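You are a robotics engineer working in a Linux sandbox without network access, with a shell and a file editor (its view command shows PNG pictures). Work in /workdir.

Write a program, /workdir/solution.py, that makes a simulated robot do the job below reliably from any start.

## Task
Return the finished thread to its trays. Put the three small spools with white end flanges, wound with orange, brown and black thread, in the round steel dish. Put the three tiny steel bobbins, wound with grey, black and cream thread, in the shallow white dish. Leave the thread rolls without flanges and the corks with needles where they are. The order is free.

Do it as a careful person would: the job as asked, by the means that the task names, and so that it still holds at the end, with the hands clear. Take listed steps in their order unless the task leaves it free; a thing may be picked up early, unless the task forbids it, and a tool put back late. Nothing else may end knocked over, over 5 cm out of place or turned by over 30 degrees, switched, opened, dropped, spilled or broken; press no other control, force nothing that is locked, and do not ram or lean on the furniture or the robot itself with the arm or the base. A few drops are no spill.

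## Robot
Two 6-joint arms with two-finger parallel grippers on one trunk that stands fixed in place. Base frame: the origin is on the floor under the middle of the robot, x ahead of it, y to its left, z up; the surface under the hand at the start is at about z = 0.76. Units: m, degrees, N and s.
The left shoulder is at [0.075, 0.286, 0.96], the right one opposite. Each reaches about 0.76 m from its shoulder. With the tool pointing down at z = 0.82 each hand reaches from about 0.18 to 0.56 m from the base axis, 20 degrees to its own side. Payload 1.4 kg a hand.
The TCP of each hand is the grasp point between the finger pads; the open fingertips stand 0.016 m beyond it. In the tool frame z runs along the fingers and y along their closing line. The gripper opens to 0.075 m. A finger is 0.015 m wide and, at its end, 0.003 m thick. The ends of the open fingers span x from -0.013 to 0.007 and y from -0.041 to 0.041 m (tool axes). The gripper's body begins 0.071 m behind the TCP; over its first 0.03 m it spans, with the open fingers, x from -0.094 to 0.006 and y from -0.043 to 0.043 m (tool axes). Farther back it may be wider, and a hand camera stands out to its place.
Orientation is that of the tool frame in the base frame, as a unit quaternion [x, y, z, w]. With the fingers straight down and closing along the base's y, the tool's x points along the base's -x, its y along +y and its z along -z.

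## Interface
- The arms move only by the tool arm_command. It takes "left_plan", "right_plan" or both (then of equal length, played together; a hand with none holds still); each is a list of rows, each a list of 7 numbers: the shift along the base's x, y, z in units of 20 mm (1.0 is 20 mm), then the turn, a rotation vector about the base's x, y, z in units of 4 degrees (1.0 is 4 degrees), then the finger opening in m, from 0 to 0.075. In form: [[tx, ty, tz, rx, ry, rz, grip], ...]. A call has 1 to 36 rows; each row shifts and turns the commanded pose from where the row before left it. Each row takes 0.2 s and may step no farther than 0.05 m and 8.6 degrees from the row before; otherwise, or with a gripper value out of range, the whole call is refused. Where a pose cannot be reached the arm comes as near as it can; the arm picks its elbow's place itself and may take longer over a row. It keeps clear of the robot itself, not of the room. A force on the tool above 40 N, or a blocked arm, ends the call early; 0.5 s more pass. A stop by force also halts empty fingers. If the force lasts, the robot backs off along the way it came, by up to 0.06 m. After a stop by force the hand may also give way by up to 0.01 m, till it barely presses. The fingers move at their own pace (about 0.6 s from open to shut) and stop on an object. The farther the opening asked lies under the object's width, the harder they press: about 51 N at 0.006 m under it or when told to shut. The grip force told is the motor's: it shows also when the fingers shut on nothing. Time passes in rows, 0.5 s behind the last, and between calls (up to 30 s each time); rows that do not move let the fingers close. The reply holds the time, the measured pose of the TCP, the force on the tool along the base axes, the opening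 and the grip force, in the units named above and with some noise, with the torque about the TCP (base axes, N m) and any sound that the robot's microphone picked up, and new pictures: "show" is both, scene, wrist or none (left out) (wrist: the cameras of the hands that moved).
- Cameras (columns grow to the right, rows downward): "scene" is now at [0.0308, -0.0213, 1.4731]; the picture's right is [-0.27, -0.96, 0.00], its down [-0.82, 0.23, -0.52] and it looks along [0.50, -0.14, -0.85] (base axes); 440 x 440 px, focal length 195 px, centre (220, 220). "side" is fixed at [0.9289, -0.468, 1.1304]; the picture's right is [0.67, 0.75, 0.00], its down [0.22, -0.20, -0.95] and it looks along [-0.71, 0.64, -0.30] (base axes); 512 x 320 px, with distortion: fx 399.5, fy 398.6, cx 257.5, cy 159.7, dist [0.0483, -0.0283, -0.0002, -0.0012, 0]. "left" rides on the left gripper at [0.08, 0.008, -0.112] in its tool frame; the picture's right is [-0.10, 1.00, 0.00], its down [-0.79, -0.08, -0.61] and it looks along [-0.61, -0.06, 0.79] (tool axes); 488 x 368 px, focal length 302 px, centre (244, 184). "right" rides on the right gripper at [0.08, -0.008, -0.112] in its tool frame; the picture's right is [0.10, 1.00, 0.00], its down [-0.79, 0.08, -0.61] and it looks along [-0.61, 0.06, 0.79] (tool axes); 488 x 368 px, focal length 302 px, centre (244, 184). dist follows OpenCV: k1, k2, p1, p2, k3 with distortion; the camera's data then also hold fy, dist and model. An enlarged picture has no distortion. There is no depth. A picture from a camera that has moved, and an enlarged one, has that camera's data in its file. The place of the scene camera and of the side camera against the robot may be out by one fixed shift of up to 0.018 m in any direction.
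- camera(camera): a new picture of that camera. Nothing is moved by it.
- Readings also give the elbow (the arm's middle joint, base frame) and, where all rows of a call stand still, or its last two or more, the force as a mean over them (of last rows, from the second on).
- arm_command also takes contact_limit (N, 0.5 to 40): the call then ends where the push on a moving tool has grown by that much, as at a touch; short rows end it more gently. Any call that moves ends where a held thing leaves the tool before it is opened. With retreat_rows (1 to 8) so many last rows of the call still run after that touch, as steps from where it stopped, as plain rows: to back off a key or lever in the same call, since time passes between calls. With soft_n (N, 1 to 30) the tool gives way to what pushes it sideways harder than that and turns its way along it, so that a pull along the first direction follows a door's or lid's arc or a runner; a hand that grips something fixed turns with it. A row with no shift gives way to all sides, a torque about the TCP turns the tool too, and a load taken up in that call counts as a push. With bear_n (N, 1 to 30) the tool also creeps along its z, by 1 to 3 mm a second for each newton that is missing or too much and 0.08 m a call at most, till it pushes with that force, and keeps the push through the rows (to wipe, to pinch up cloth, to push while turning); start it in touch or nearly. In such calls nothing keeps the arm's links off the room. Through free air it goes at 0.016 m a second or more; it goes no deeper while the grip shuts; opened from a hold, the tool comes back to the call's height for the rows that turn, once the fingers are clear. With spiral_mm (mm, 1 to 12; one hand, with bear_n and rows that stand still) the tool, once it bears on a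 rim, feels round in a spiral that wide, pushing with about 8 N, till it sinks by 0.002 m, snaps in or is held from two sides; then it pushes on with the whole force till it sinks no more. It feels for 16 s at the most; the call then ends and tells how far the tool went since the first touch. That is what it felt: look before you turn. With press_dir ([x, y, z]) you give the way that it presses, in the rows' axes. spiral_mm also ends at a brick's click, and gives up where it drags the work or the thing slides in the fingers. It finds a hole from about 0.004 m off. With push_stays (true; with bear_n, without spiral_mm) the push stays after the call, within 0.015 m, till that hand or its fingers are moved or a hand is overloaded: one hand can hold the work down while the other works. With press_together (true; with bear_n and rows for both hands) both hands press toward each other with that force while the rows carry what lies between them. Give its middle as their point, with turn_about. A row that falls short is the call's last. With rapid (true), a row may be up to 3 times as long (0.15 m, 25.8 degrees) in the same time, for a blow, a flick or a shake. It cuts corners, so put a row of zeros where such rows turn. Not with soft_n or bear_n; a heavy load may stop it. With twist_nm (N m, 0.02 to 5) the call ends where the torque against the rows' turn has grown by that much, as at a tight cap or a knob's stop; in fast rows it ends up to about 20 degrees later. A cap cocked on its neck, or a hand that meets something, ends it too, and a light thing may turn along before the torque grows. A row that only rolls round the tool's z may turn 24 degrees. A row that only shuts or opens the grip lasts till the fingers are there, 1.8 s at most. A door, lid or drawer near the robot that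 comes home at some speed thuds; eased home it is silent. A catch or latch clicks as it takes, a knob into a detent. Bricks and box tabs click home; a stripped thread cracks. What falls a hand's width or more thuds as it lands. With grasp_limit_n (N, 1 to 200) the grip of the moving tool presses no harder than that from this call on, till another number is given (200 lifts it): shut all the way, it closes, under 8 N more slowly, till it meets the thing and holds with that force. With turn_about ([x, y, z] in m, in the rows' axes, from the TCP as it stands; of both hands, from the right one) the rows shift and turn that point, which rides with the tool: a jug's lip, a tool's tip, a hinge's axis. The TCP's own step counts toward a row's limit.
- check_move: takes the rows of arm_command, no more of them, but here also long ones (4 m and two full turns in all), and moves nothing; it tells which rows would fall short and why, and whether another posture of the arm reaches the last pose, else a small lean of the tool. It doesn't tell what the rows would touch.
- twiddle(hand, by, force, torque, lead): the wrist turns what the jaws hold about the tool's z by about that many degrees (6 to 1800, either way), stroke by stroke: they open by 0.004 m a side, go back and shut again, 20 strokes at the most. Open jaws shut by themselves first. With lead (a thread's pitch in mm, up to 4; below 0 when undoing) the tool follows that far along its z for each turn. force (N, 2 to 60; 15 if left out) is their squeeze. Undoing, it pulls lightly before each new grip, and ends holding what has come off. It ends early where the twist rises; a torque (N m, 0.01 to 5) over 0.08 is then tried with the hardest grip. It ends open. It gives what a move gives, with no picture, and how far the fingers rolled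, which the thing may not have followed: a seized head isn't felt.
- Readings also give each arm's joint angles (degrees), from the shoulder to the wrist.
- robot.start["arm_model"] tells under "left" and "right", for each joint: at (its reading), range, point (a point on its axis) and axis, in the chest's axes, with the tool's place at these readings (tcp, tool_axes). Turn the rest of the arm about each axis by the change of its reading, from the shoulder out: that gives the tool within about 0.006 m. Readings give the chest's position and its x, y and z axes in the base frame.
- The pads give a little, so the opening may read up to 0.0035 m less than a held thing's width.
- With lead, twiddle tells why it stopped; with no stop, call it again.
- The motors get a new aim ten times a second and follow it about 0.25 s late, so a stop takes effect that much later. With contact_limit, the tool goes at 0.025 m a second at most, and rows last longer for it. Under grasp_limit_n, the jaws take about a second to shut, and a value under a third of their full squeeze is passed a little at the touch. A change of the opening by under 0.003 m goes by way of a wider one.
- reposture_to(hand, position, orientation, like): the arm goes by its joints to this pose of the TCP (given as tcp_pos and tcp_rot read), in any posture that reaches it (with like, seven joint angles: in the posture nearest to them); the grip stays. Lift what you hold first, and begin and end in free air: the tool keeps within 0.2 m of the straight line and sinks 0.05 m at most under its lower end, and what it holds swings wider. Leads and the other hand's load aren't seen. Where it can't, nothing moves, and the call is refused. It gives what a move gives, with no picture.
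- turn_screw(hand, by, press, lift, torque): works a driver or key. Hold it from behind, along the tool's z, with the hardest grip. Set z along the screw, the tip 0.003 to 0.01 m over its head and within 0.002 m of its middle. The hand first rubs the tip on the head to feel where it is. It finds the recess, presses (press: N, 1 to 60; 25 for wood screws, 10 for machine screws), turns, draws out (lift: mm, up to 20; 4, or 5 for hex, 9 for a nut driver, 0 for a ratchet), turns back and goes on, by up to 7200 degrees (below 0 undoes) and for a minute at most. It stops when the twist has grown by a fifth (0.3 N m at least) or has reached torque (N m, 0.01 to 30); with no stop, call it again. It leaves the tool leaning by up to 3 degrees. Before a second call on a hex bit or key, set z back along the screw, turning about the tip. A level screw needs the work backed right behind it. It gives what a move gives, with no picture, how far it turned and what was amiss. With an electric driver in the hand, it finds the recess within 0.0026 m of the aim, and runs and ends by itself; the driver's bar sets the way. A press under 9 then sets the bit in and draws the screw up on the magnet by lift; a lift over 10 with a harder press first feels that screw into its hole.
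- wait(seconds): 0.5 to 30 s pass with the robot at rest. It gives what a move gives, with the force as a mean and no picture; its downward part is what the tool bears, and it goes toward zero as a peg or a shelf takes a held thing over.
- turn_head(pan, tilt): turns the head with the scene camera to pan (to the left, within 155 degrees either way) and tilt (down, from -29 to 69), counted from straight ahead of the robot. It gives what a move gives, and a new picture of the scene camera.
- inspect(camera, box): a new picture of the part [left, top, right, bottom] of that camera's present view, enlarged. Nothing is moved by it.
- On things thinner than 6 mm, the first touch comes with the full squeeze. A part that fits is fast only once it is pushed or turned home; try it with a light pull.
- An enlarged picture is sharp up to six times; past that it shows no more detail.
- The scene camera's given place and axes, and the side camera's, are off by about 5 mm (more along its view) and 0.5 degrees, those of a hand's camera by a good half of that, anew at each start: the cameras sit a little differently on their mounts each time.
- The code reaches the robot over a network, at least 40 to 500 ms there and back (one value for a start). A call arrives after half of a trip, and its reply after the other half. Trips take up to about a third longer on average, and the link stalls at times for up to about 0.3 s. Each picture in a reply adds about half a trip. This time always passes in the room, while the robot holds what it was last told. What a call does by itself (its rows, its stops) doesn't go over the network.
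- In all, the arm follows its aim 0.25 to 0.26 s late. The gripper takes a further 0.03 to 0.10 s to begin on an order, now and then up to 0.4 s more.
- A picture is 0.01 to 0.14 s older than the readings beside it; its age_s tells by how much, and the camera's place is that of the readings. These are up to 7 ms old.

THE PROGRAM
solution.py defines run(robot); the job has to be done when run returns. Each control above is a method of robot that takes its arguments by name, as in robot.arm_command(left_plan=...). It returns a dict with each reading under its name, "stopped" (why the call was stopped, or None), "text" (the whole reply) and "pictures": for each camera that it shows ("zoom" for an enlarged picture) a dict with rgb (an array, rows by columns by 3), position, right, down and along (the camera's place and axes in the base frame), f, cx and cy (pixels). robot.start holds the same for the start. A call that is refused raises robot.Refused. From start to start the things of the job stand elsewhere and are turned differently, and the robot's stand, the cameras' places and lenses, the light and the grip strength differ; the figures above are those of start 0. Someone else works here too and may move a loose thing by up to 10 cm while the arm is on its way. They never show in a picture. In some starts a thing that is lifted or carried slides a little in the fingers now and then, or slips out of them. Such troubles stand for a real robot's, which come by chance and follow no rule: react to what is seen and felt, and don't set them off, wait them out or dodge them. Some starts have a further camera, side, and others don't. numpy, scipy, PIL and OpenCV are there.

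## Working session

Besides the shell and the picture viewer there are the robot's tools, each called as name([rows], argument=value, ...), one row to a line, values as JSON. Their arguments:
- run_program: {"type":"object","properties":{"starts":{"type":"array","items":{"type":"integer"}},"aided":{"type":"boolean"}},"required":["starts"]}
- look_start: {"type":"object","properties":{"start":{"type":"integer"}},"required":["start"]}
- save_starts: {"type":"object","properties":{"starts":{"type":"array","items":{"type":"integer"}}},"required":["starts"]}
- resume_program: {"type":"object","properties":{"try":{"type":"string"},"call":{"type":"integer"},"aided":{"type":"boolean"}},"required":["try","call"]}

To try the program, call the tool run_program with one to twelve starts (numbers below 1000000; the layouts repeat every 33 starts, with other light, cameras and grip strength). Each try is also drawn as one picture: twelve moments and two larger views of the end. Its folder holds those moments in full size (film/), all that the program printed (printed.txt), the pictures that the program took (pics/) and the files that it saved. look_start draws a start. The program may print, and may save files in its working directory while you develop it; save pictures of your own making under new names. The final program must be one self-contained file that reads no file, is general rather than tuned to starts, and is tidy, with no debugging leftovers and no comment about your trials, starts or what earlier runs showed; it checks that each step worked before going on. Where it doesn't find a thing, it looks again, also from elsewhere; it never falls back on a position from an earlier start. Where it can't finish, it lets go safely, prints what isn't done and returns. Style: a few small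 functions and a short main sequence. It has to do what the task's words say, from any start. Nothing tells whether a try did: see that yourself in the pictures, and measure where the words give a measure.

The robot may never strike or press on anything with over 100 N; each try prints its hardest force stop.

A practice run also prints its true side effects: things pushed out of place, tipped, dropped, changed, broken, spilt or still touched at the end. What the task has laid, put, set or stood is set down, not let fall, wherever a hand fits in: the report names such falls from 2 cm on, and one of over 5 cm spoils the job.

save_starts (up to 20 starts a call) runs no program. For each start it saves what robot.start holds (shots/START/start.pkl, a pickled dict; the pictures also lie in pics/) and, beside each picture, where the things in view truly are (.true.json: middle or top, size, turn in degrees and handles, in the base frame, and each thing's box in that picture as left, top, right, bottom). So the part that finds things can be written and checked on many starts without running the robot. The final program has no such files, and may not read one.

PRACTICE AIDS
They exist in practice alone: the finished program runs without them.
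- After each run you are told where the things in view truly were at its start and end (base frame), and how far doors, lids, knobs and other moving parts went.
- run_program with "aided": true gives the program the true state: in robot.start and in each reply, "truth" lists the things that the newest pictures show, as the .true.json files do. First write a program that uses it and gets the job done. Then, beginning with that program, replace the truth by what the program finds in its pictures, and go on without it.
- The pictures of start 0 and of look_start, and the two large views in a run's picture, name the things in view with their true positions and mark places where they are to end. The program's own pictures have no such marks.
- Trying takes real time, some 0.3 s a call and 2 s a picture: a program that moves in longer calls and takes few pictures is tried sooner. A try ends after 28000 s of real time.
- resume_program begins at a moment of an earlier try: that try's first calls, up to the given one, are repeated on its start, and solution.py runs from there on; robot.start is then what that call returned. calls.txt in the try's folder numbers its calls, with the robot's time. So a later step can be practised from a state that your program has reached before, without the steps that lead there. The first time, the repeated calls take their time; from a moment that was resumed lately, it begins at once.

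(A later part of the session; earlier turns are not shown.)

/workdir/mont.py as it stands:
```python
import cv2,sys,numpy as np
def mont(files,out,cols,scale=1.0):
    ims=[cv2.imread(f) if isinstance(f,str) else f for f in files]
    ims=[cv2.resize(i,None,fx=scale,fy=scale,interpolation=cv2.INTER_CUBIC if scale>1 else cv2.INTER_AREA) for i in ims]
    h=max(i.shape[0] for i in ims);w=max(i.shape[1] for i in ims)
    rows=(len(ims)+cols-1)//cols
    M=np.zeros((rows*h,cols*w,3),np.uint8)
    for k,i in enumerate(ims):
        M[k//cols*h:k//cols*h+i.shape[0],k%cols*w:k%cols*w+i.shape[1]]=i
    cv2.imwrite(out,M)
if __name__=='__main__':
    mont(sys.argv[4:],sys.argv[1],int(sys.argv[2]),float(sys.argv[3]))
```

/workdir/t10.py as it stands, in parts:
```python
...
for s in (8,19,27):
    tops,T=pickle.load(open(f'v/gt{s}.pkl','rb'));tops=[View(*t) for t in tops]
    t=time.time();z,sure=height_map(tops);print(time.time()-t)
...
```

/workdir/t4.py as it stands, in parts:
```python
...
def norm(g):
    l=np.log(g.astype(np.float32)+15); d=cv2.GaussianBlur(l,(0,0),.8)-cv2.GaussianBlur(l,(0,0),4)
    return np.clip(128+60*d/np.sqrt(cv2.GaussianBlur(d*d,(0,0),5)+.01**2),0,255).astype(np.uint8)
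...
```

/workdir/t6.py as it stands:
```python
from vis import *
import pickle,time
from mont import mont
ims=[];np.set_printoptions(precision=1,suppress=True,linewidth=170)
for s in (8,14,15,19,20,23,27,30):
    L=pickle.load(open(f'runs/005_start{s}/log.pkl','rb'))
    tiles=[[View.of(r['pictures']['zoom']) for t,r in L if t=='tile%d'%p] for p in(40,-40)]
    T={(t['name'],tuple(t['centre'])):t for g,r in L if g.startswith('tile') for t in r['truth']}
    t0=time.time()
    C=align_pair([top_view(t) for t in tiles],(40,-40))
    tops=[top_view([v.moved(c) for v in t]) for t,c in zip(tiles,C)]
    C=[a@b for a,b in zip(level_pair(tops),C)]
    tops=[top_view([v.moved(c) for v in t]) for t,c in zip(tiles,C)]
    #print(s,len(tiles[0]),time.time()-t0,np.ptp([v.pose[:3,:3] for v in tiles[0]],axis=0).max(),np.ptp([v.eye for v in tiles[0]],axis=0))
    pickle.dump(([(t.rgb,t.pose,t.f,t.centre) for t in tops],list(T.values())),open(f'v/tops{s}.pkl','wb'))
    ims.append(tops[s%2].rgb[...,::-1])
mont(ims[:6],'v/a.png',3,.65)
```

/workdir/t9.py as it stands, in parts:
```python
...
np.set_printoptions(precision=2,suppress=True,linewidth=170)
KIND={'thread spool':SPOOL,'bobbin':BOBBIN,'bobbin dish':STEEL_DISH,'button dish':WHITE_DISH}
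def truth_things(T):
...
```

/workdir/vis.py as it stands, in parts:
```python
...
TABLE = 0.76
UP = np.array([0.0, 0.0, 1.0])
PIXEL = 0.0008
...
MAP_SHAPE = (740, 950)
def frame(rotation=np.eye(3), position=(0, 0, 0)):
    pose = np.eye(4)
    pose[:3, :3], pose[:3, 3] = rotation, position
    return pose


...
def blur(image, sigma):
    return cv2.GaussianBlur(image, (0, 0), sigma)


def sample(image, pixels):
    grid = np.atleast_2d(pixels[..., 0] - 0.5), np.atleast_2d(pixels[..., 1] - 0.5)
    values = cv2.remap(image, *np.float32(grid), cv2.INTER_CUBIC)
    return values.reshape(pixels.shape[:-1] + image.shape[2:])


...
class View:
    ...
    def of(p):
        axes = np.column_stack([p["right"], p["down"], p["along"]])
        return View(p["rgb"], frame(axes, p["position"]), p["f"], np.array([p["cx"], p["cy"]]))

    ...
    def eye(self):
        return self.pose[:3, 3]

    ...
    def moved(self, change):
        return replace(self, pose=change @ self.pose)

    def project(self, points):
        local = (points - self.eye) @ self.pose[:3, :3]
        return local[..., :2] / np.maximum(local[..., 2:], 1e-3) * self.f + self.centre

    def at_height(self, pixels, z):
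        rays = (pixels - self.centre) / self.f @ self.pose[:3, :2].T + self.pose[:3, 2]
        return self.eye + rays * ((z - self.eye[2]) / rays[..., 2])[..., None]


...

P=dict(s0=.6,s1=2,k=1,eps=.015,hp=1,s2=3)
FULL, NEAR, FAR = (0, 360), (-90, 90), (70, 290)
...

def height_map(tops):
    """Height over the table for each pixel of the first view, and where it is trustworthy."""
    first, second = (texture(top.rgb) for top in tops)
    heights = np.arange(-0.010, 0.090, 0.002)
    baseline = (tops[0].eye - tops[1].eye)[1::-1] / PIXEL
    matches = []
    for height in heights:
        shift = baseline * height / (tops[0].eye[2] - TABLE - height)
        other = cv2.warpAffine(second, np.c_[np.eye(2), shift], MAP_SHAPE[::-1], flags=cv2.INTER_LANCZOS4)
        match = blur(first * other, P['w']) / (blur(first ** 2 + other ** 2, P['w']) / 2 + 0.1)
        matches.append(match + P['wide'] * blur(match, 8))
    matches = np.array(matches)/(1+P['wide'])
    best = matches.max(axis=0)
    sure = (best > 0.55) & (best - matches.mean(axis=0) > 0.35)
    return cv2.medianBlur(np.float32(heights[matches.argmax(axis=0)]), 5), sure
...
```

View /workdir/v/a.png

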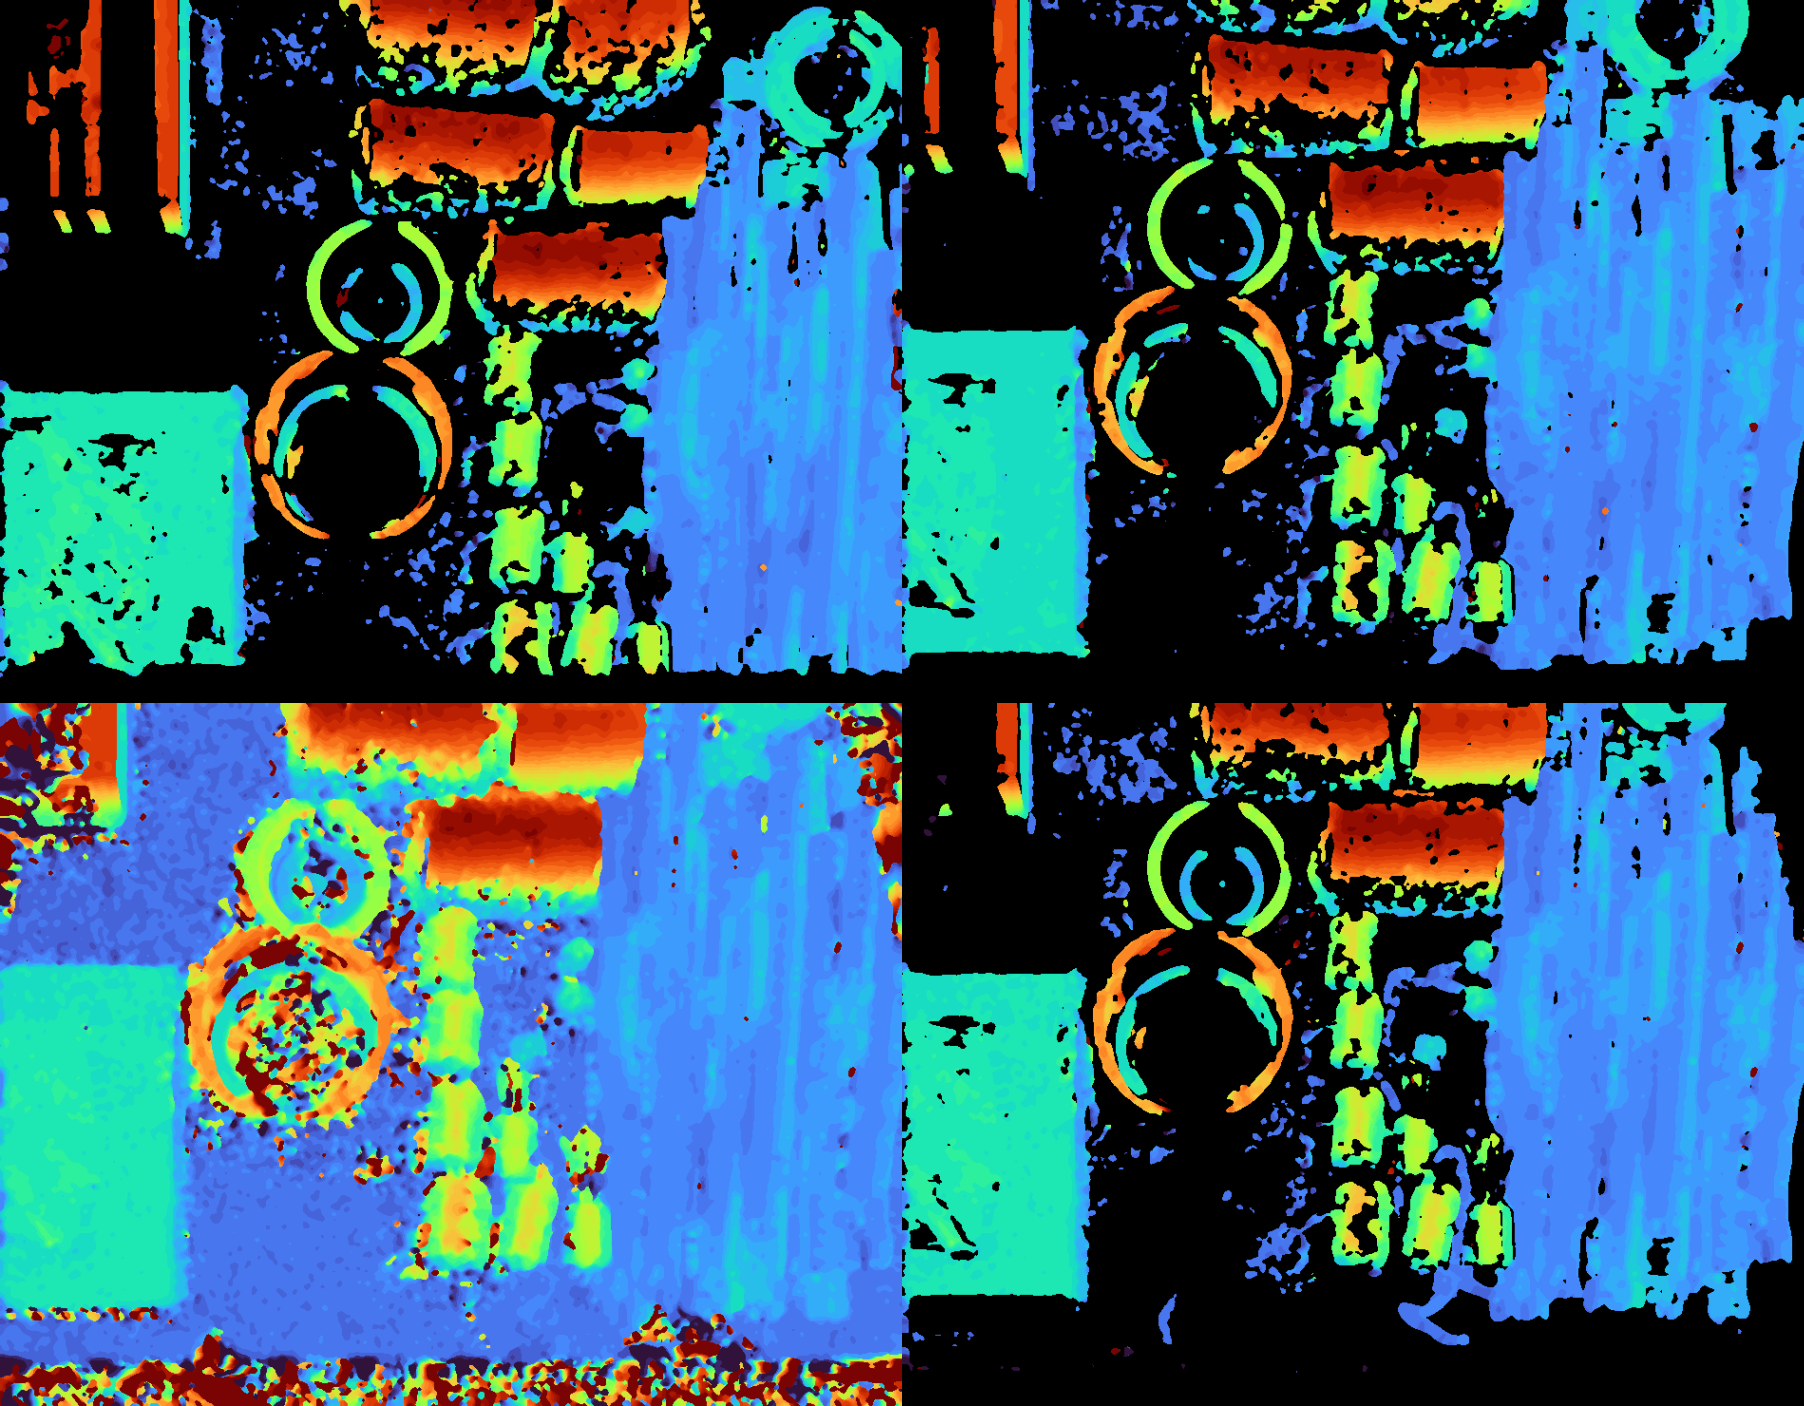

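```bash
cd /workdir; python - <<'E'
s=open('vis.py').read()
a=s.index("P=dict(s0");b=s.index("def height_map")
s=s[:a]+'''P=dict(s0=.6,s1=2,k=1,eps=.015,hp=1,s2=5,cb=1.0)
FULL, NEAR, FAR = (0, 360), (-90, 90), (70, 290)


@dataclass(frozen=True)
class Kind:
    """A round thing. Its rings are (radius, place along the axis, arc in sight)."""
    name: str
    radius: float
    length: float
    core: float
    rings: tuple

    @cached_property
    def strokes(self):
        lines = []
        for radius, place, arc in self.rings:
            turn = np.radians(np.linspace(*arc, 3 + int(np.ptp(arc) * radius ** 0.5 * 0.9)))
            lines.append(np.c_[radius * np.cos(turn), radius * np.sin(turn), np.full(len(turn), place)])
        for y in (-self.core, self.core) if self.core else ():
            lines.append(np.linspace([0, y, -0.4 * self.length], [0, y, 0.3 * self.length], 2 + int(self.length / 0.004)))
        return np.concatenate([np.stack([line[:-1], line[1:]], axis=1) for line in lines])


SPOOL = Kind("spool", 0.017, 0.0495, 0.0158, (
    (0.0163, 0.0247, FULL), (0.0035, 0.0247, FULL), (0.0166, 0.0195, NEAR), (0.015, -0.020, NEAR), (0.0167, -0.0241, NEAR)))
BOBBIN = Kind("bobbin", 0.0104, 0.011, 0.009, (
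    (0.0103, 0.0053, FULL), (0.0027, 0.0053, FULL), (0.0104, -0.005, NEAR)))
STEEL_DISH = Kind("steel dish", 0.074, 0.042, 0, ((0.074, 0.020, FULL),))
WHITE_DISH = Kind("white dish", 0.055, 0.024, 0, ((0.0545, 0.0115, FULL), (0.0305, -0.005, FAR)))


@dataclass
class Thing:
    kind: Kind
    centre: np.ndarray
    axis: np.ndarray
    score: float = 0.0
    scale: float = 1.0


def unit(vector):
    return vector / (np.linalg.norm(vector, axis=-1, keepdims=True) + 1e-12)


def outline(thing, eye):
    """Short segments along the edges of a thing that show from eye."""
    sight = eye - thing.centre
    axis = thing.axis * np.copysign(1, np.sum(thing.axis * sight, axis=-1, keepdims=True))
    aside = unit(np.cross(axis, sight))
    axes = np.stack([np.cross(aside, axis), aside, axis], axis=-2) * np.asarray(thing.scale)[..., None, None]
    return thing.centre[..., None, :] + thing.kind.strokes.reshape(-1, 3) @ axes


def drawn(view, segments):
    """Where segments lie in a view, and their doubled directions weighted by length."""
    ends = view.project(segments)
    first, last = ends[..., 0::2, :], ends[..., 1::2, :]
    dx, dy = np.moveaxis(last - first, -1, 0)
    length = np.sqrt(dx * dx + dy * dy) + 1e-9
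    weight = 1 / (length * length.sum(axis=-1, keepdims=True))
    return (first + last) / 2, np.stack([(dx * dx - dy * dy) * weight, 2 * dx * dy * weight], axis=-1)


def agreement(view, segments):
    pixels, directions = drawn(view, segments)
    return (sample(view.edges, pixels) * directions).sum(axis=(-1, -2))


def best_of(score, spread, tries=300, rounds=8):
    """The values, about spread from zero, that score best. score takes many rows of them at once."""
    rng = np.random.default_rng(0)
    elite = np.zeros((1, len(spread)))
    for step in np.geomspace(1, 0.04, rounds):
        values = np.r_[elite, rng.choice(elite, tries) + step * rng.normal(0, spread, (tries, len(spread)))]
        scores = score(values)
        elite = values[np.argsort(-scores)[:tries // 25]]
    return elite[0], scores.max()


def resting(kind, xy):
    """The ways in which a thing can rest on the table at xy."""
    poses = [Thing(kind, np.r_[xy, TABLE + kind.length / 2], UP)]
    turns = np.radians(np.arange(0, 180, 7.5)) if kind.core else []
    return poses + [Thing(kind, np.r_[xy, TABLE + kind.radius], np.array([np.cos(t), np.sin(t), 0])) for t in turns]


def candidates(kind, top, allowed, count, block=190):
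    """The places in a top view that look most like the outline of this kind."""
    pad = int((kind.radius + kind.length) / PIXEL)
    edges = np.pad(top.edges, ((pad, pad), (pad, pad), (0, 0)))
    found = []
    for row in range(0, MAP_SHAPE[0], block):
        for col in range(0, MAP_SHAPE[1], block):
            window = edges[row:row + block + 2 * pad, col:col + block + 2 * pad]
            poses = resting(kind, top.at_height(np.array([col, row]) + block / 2, TABLE)[:2])
            scores = np.array([cv2.matchTemplate(window, stencil(pose, top, pad), cv2.TM_CCORR) for pose in poses])
            best = scores.max(axis=0) * allowed[row:row + block, col:col + block]
            for r, c in np.argwhere((best == ndimage.maximum_filter(best, 11)) & (best > 0)):
                pose = poses[scores[:, r, c].argmax()]
                found.append(replace(pose, centre=top.at_height(np.array([col + c, row + r]) + 0.5, pose.centre[2]), score=best[r, c]))
    return sorted(found, key=lambda thing: -thing.score)[:count]


def stencil(thing, view, pad):
    pixels, directions = drawn(view, outline(thing, view.eye))
    cols, rows = np.rint(pixels - view.project(thing.centre) + pad).astype(int).T
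    image = np.zeros((2 * pad + 1, 2 * pad + 1, 2), np.float32)
    np.add.at(image, (rows, cols), directions)
    image = blur(image, P['cb'])
    return image / np.linalg.norm(image)


def fitted(thing, views, shift=0.0015, rise=0.002, turn=0.1, scale=0.0, tries=200):
    """The thing shifted and turned till its outline lies best on the edges in the views."""
    def varied(x):
        return replace(thing, centre=thing.centre + x[..., :3], axis=unit(thing.axis + x[..., 3:6]), scale=1 + x[..., 6])

    def score(x):
        return np.mean([agreement(v, outline(varied(x), v.eye)) for v in views], axis=0)

    best, value = best_of(score, [shift, shift, rise, turn, turn, turn / 2, scale], tries)
    return replace(varied(best), score=value)


def level_pair(tops):
    found=[]
    for top in tops:
        found.append(max((fitted(c, [top], 0.002, 0, 0, 0.02, 500) for c in candidates(WHITE_DISH, top, np.ones(MAP_SHAPE), 4)),key=lambda t:t.score))
    print([(round(t.score,2),round(t.scale,4)) for t in found])
    scale=np.mean([t.scale for t in found])
    rise=(tops[0].eye[2]-found[0].centre[2])*(1/scale-1)
    seen=np.array([top.eye+(t.centre-top.eye)/scale for t,top in zip(found,tops)])
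    return [frame(position=[0, seen[:, 1].mean() - p[1], rise]) for p in seen]


'''+s[b:]
open('vis.py','w').write(s)
E
sed -i 's/^    #print(s,len.*/    g=pickle.load(open(f"v\/gt{s}.pkl","rb"))[0];print(s,"dz",round((tops[0].eye[2]-g[0][1][2,3])*1e3,1),"dB",round((tops[0].eye[1]-tops[1].eye[1]-g[0][1][1,3]+g[1][1][1,3])*1e3,2))/' t6.py; python t6.py
cat > t8.py <<'E'
from vis import *
import pickle,time,sys
from mont import mont
np.set_printoptions(precision=1,suppress=True,linewidth=170)
NAME={SPOOL:'thread spool',BOBBIN:'bobbin',STEEL_DISH:'bobbin dish',WHITE_DISH:'button dish'}
def draw(v,things,sc=2):
    im=cv2.resize(v.rgb[...,::-1],None,fx=sc,fy=sc,interpolation=cv2.INTER_CUBIC)
    for t in things:
        for p in drawn(v,outline(t,v.eye))[0]: cv2.circle(im,tuple(int(x) for x in p*sc),1,(0,255,0),-1)
        cv2.putText(im,'%.2f'%t.score,tuple(int(x) for x in v.project(t.centre)*sc+[25,0]),0,.5,(0,255,255),1)
    return im
if __name__=='__main__':
  for a in sys.argv[1:]: P[a.split('=')[0]]=float(a.split('=')[1])
  for s in (8,14,15,19,20,23,27,30):
    tops,T=pickle.load(open(f'v/gt{s}.pkl','rb'));tops=[View(*t) for t in tops]
    z,sure=height_map(tops);z=np.maximum(z*sure,0)
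    bump=blur(cv2.morphologyEx(z,cv2.MORPH_TOPHAT,np.ones((45,45))),3)
    gate={SPOOL:blur(z,6)>.014,BOBBIN:(bump>.005)&(blur(z,3)<.028),STEEL_DISH:z>-1}
    allt=[]
    for k,n in((STEEL_DISH,3),(SPOOL,12),(BOBBIN,20)):
        t0=time.time();c=candidates(k,tops[0],gate[k],n);t1=time.time()
        f=sorted([(fitted(x,tops,turn=.1*bool(k.core)),i) for i,x in enumerate(c)],key=lambda t:-t[0].score)
        tr=np.array([t['centre'] for t in T if t['name']==NAME[k]])
        o=[];kept=[]
        for t,i in f:
            if any(np.linalg.norm(t.centre-q.centre)<k.radius for q in kept):continue
            if any(np.linalg.norm(t.centre-q.centre)<.03 for q in allt):continue
            kept.append(t)
            d=t.centre-tr;d=d[np.linalg.norm(d,axis=1).argmin()]*1e3
            o.append(f"{t.score:.2f}#{i}:{c[i].score:.1f}"+(f"{d}" if np.linalg.norm(d)<10 else ''))
        print(s,k.name[:6],f'{t1-t0:.1f} {time.time()-t1:.1f}',' '.join(o[:5]));allt+=kept[:3 if k.core else 0]
E
python t8.py
```

```text
[(np.float64(0.82), np.float64(1.0012)), (np.float64(0.84), np.float64(0.9998))]
8 dz 1.0 dB 0.15
[(np.float64(0.84), np.float64(0.9848)), (np.float64(0.81), np.float64(0.9846))]
14 dz 0.4 dB 0.07
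[(np.float64(0.74), np.float64(0.9851)), (np.float64(0.75), np.float64(0.9855))]
15 dz 0.9 dB 0.33
[(np.float64(0.78), np.float64(0.9822)), (np.float64(0.85), np.float64(0.9816))]
19 dz 1.4 dB 0.22
[(np.float64(0.82), np.float64(0.9733)), (np.float64(0.82), np.float64(0.9826))]
20 dz 4.4 dB 0.13
[(np.float64(0.75), np.float64(0.9993)), (np.float64(0.76), np.float64(0.9981))]
23 dz -1.6 dB -0.26
[(np.float64(0.78), np.float64(0.9737)), (np.float64(0.79), np.float64(0.985))]
27 dz 5.6 dB 0.28
[(np.float64(0.81), np.float64(0.9995)), (np.float64(0.82), np.float64(0.9998))]
30 dz -0.4 dB -0.06
8 steel  0.3 0.2 0.61#0:8.2[-4.1 -0.3  6.9] 0.17#1:4.7 0.10#2:4.7
8 spool 3.0 0.6 0.81#0:15.9[ 1.7 -0.  -3.9] 0.72#2:11.0[ 1.5  0.6 -2. ] 0.63#1:12.3[-0.8 -0.2  2.1] 0.43#5:7.3 0.35#4:7.7
8 bobbin 1.7 0.5 1.10#6:6.9 1.03#5:7.0 0.84#1:9.7[-1.   0.2  1.7] 0.80#0:10.3[-0.3  0.2  0.7] 0.68#12:6.3
14 steel  0.3 0.1 0.61#0:8.7[-1.5  0.   2.8] 0.18#2:4.0 0.14#1:4.5
14 spool 2.9 0.6 0.85#0:15.9[ 0.8  0.2 -1.7] 0.73#2:11.8[ 0.7  0.6 -0.8] 0.66#1:13.2[-1.3 -0.1  3.1] 0.37#4:8.3 0.32#8:6.6
14 bobbin 1.7 0.5 0.89#0:10.8[-0.4 -0.1  0.6] 0.83#2:8.7[-0.2  0.   0.6] 0.64#3:7.1 0.63#1:9.1[-0.2 -0.2  0. ] 0.61#4:6.9
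15 steel  0.3 0.2 0.53#0:10.0[ 2.6 -0.2 -1.9] 0.15#1:4.0 0.11#2:4.0
15 spool 3.0 0.7 0.80#2:12.6[ 0.7  0.2 -1.4] 0.68#3:7.8[ 1.2  0.3 -1.7] 0.64#0:13.8[-1.2 -0.1  2.6] 0.44#4:7.4 0.34#10:6.6
15 bobbin 1.7 0.5 0.92#1:11.5[-0.6  0.3  1.3] 0.91#0:12.0[-0.6  0.   0.9] 0.82#2:9.7[-0.4 -0.4 -0.1] 0.68#10:6.4 0.50#12:6.2
19 steel  0.3 0.1 0.43#0:7.8[ 3.   0.2 -2.5] 0.15#2:4.2
19 spool 2.9 0.6 0.84#0:16.0[ 2.   0.4 -3.9] 0.71#2:11.0[-0.7  0.6  0.5] 0.70#1:13.8[-1.7 -0.3  3.6] 0.33#6:7.5 0.30#7:6.9
19 bobbin 1.6 0.5 0.90#2:9.3[-0.2  0.   0.9] 0.89#1:9.7[-0.4 -0.1 -0. ] 0.89#0:10.6[-0.9 -0.   1.3] 0.68#4:7.2 0.60#8:7.1
20 steel  0.3 0.1 0.46#1:4.2[-3.9 -1.2  6.9] 0.16#2:4.0
20 spool 2.7 0.6 0.86#0:16.4[ 1.7  0.4 -3.4] 0.68#1:13.1[-2.3 -0.8  5.3] 0.65#2:10.3[-0.8  0.5  0.6] 0.48#11:6.5 0.37#10:6.6
20 bobbin 1.6 0.5 0.96#0:11.9[ 0.  -0.1 -0.5] 0.92#2:9.0[ 0.3  0.1 -0.3] 0.88#1:10.4[-0.4 -0.1  0.7] 0.63#7:7.0 0.61#14:6.6
23 steel  0.3 0.1 0.57#0:9.9[-4.3 -0.8  7. ] 0.15#2:4.4 0.12#1:4.4
23 spool 2.7 0.6 0.77#0:16.0[ 0.8  0.3 -1.7] 0.64#10:7.3[ 1.3  0.9 -1.7] 0.63#1:13.8[-2.2 -0.4  5.2] 0.34#11:7.2 0.33#6:7.9
23 bobbin 1.6 0.5 0.83#1:10.3[-0.1 -0.3 -0.4] 0.78#0:10.4[-0.9  0.2  1.3] 0.78#2:9.9[ 0.7 -0.1 -0.7] 0.66#6:7.7 0.66#9:7.2
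27 steel  0.3 0.2 0.63#0:9.4[-4.8 -1.   7.4] 0.12#2:4.0
27 spool 2.8 0.6 0.83#0:13.5[ 0.1  0.2 -0.4] 0.70#2:12.1[-0.1  0.6 -0. ] 0.70#1:13.5[-2.  -0.2  3.8] 0.46#4:7.1 0.36#6:6.7
27 bobbin 1.7 0.5 0.92#1:10.9[ 0.1 -0.1  0.4] 0.91#0:12.1[-0.2 -0.1  0.3] 0.85#2:10.2[ 0.  -0.1 -0.7] 0.60#13:6.7 0.60#9:6.8
30 steel  0.3 0.1 0.54#0:10.4[ 3.1  0.2 -2.7] 0.16#2:4.0 0.13#1:4.0
30 spool 2.7 0.6 0.81#0:15.4[ 1.7  0.3 -3.3] 0.69#1:14.3[-2.  -0.3  4.5] 0.65#2:11.8[ 1.5  0.9 -1.9] 0.47#6:7.0 0.33#9:6.7
30 bobbin 1.6 0.5 0.83#2:9.8[-0.6 -0.2  0.4] 0.82#0:10.0[-1.1  0.2  1.8] 0.81#1:9.8[-0.2  0.1  0.8] 0.69#11:7.1 0.67#5:7.5
```

```bash
cd /workdir; cat > t11.py <<'E'
from vis import *
import pickle
from mont import mont
def tool(r,h): return frame(Rotation.from_quat(r[h+'_tcp_rot']).as_matrix(),r[h+'_tcp_pos'])
ims=[]
for s,h in ((15,'right'),(27,'left')):
    L=pickle.load(open(f'runs/005_start{s}/log.pkl','rb'))
    V=[View.of(r[1]['pictures']['zoom']).moved(np.linalg.inv(tool(r[0],h))) for t,r in L if t=='fing'+h]
    print([v.eye.round(4) for v in V],[r[0][h+'_gripper_width'] for t,r in L if t=='fing'+h],V[0].f,V[0].centre)
    for im in (V[2].rgb,np.max([v.rgb for v in V],0)):
        im=cv2.resize(np.uint8((im[...,::-1]/255.)**.5*255),None,fx=1.8,fy=1.8,interpolation=cv2.INTER_CUBIC)
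        for sg in(1,-1):
            for p in ([.006,.0375,.016],[-.006,.0375,.016],[.006,.0375,0],[.006,.0375,-.02]):
                cv2.circle(im,tuple(int(x) for x in V[0].project(np.array(p)*[1,sg,1])*1.8),2,(0,255,0),-1)
        ims.append(im)
mont(ims,'v/a.png',2)
E
python t11.py
```

```text
[array([ 0.0801, -0.0073, -0.1116]), array([ 0.0805, -0.0075, -0.1119]), array([ 0.0806, -0.0074, -0.1119])] [0.0749, 0.0749, 0.0749] 603.4 [244. 168.]
[array([ 0.0806,  0.0078, -0.1115]), array([ 0.0802,  0.0078, -0.1113]), array([ 0.0803,  0.0082, -0.1114])] [0.0749, 0.0749, 0.0749] 603.4 [244. 168.]
```

View /workdir/v/a.png

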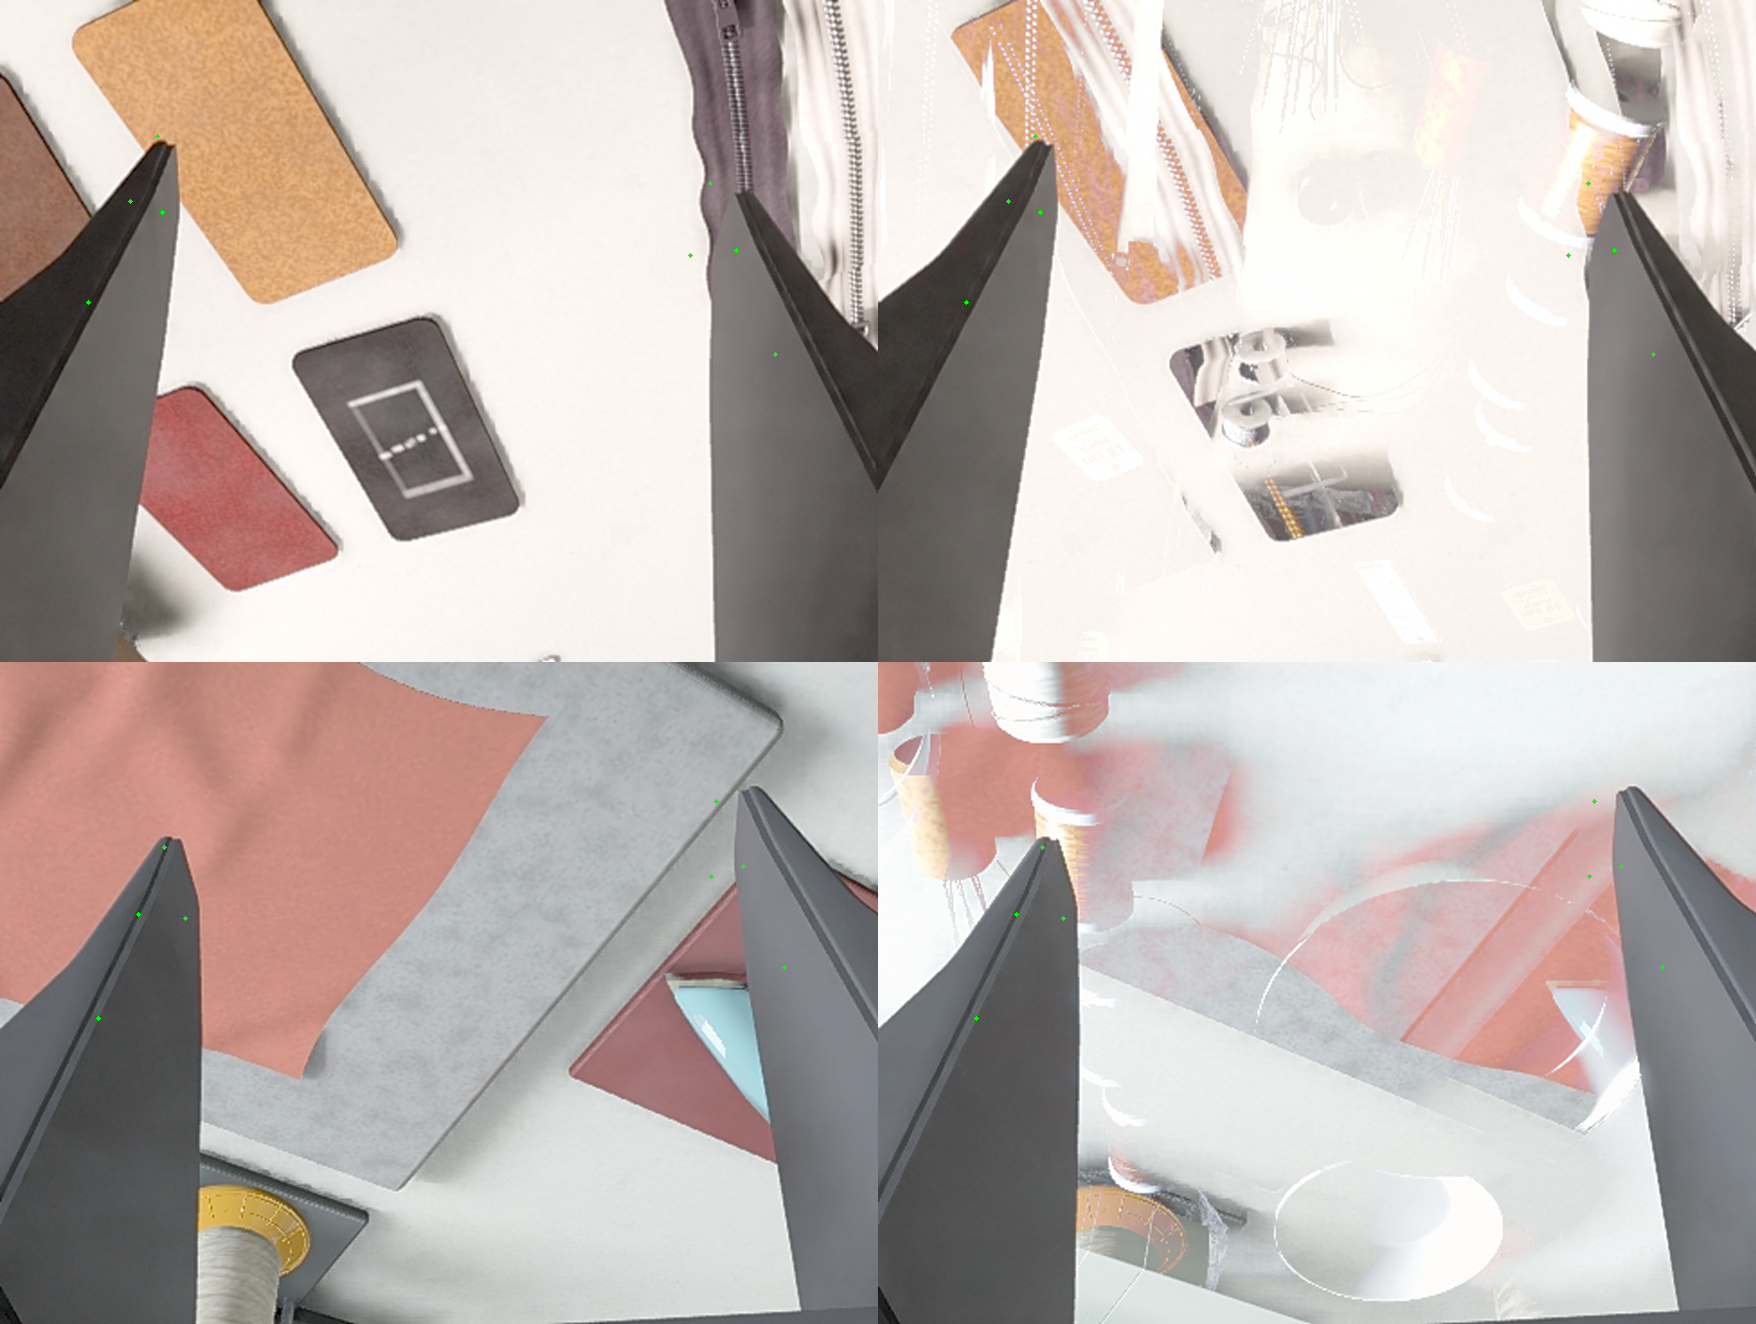

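```bash
cd /workdir; cat > t12.py <<'E'
from vis import *
import pickle
from mont import mont
np.set_printoptions(precision=2,suppress=True,linewidth=170)
def tool(r,h): return frame(Rotation.from_quat(r[h+'_tcp_rot']).as_matrix(),r[h+'_tcp_pos'])
V=[]
for s in range(33):
    d=pickle.load(open(f'shots/{s}/start.pkl','rb'))
    for h in('right','left'): V.append(View.of(d['pictures'][h]).moved(np.linalg.inv(tool(d,h))))
print(np.std([v.eye for v in V[::2]],0)*1e3,np.mean([v.eye for v in V[::2]],0)*1e3)
Q=np.array([[6,15,-28],[6,9,-12],[6,2.5,15],[5,0,16],[-6,0,16],[-42,0,-22]])/1e3
def segs(Q):
    pts=np.concatenate([np.linspace(a,b,n,endpoint=False) for a,b,n in zip(Q,Q[1:],(8,12,2,6,20))]+[Q[-1:]])+[0,.0375,0]
    s=np.stack([pts[:-1],pts[1:]],1).reshape(-1,3)
    return np.r_[s,s*[1,-1,1]]
X=np.zeros((66,3))
for it in range(5):
    S=segs(Q);sc=[]
    for i,v in enumerate(V):
        x,s=best_of(lambda x:agreement(v,S+x[:,None]),[.003]*3,1500,7);X[i]=x;sc.append(s)
    sc=np.array(sc);good=sc>np.median(sc)*.7
    m=X[good].mean(0);print(it,np.sort(sc)[[0,3,10,33,-1]],m*1e3,X[good].std(0)*1e3,abs(X[good]).max(0)*1e3)
    m[1]=0;X-=m;Q=Q+m
    if it==4:break
    for rep in range(2):
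      for k,ax in ((0,[1]),(1,[1,2]),(2,[1,2]),(3,[0,1]),(4,[0,1]),(5,[0])):
        def f(x):
            o=[]
            for r in x:
                q=Q.copy();q[k,ax]+=r;o.append(segs(q))
            o=np.array(o)
            return np.mean([agreement(v,o+x0) for v,x0,g in zip(V,X,good) if g],0)-((x/.03)**2).sum(1)
        x,_=best_of(f,[.001]*len(ax),50,4);Q[k,ax]+=x
print(Q*1e3)
ims=[]
for i in list(np.argsort(sc)[:3])+[0,1,2]:
    v=V[i];im=cv2.resize(np.uint8((v.rgb[...,::-1]/255.)**.5*255),None,fx=2,fy=2,interpolation=cv2.INTER_CUBIC)
    for p in drawn(v,segs(Q)+X[i])[0]: cv2.circle(im,tuple(int(x) for x in p*2),1,(0,255,0),-1)
    ims.append(im[200:560,200:780])
mont(ims,'v/a.png',3)
E
time python t12.py
```

```text
[0.44 0.41 0.13] [  79.99   -7.9  -111.67]
0 [0.37 0.39 0.44 0.56 0.76] [-0.25  0.47 -2.85] [2.32 1.92 2.97] [ 6.25  5.68 10.25]
1 [0.58 0.63 0.68 0.86 1.08] [ 0.2   0.31 -0.28] [2.19 1.89 2.51] [6.31 5.77 7.25]
2 [0.6  0.63 0.71 0.87 1.12] [ 0.06  0.28 -0.11] [2.19 1.88 2.54] [6.26 5.76 6.54]
3 [0.6  0.63 0.71 0.88 1.13] [ 0.04  0.28 -0.13] [2.18 1.89 2.52] [6.19 5.76 6.79]
4 [0.6  0.63 0.71 0.88 1.13] [-0.01  0.34 -0.01] [2.18 1.93 2.53] [6.22 5.75 6.72]
[[  6.05  15.51 -31.38]
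 [  6.05   7.55 -12.87]
 [  6.05   2.33  15.07]
 [  6.93  -0.58  12.62]
 [ -5.2   -0.55  12.62]
 [-34.69   0.   -25.38]]
real	0m38.313s
user	0m40.717s
sys	0m0.508s
```

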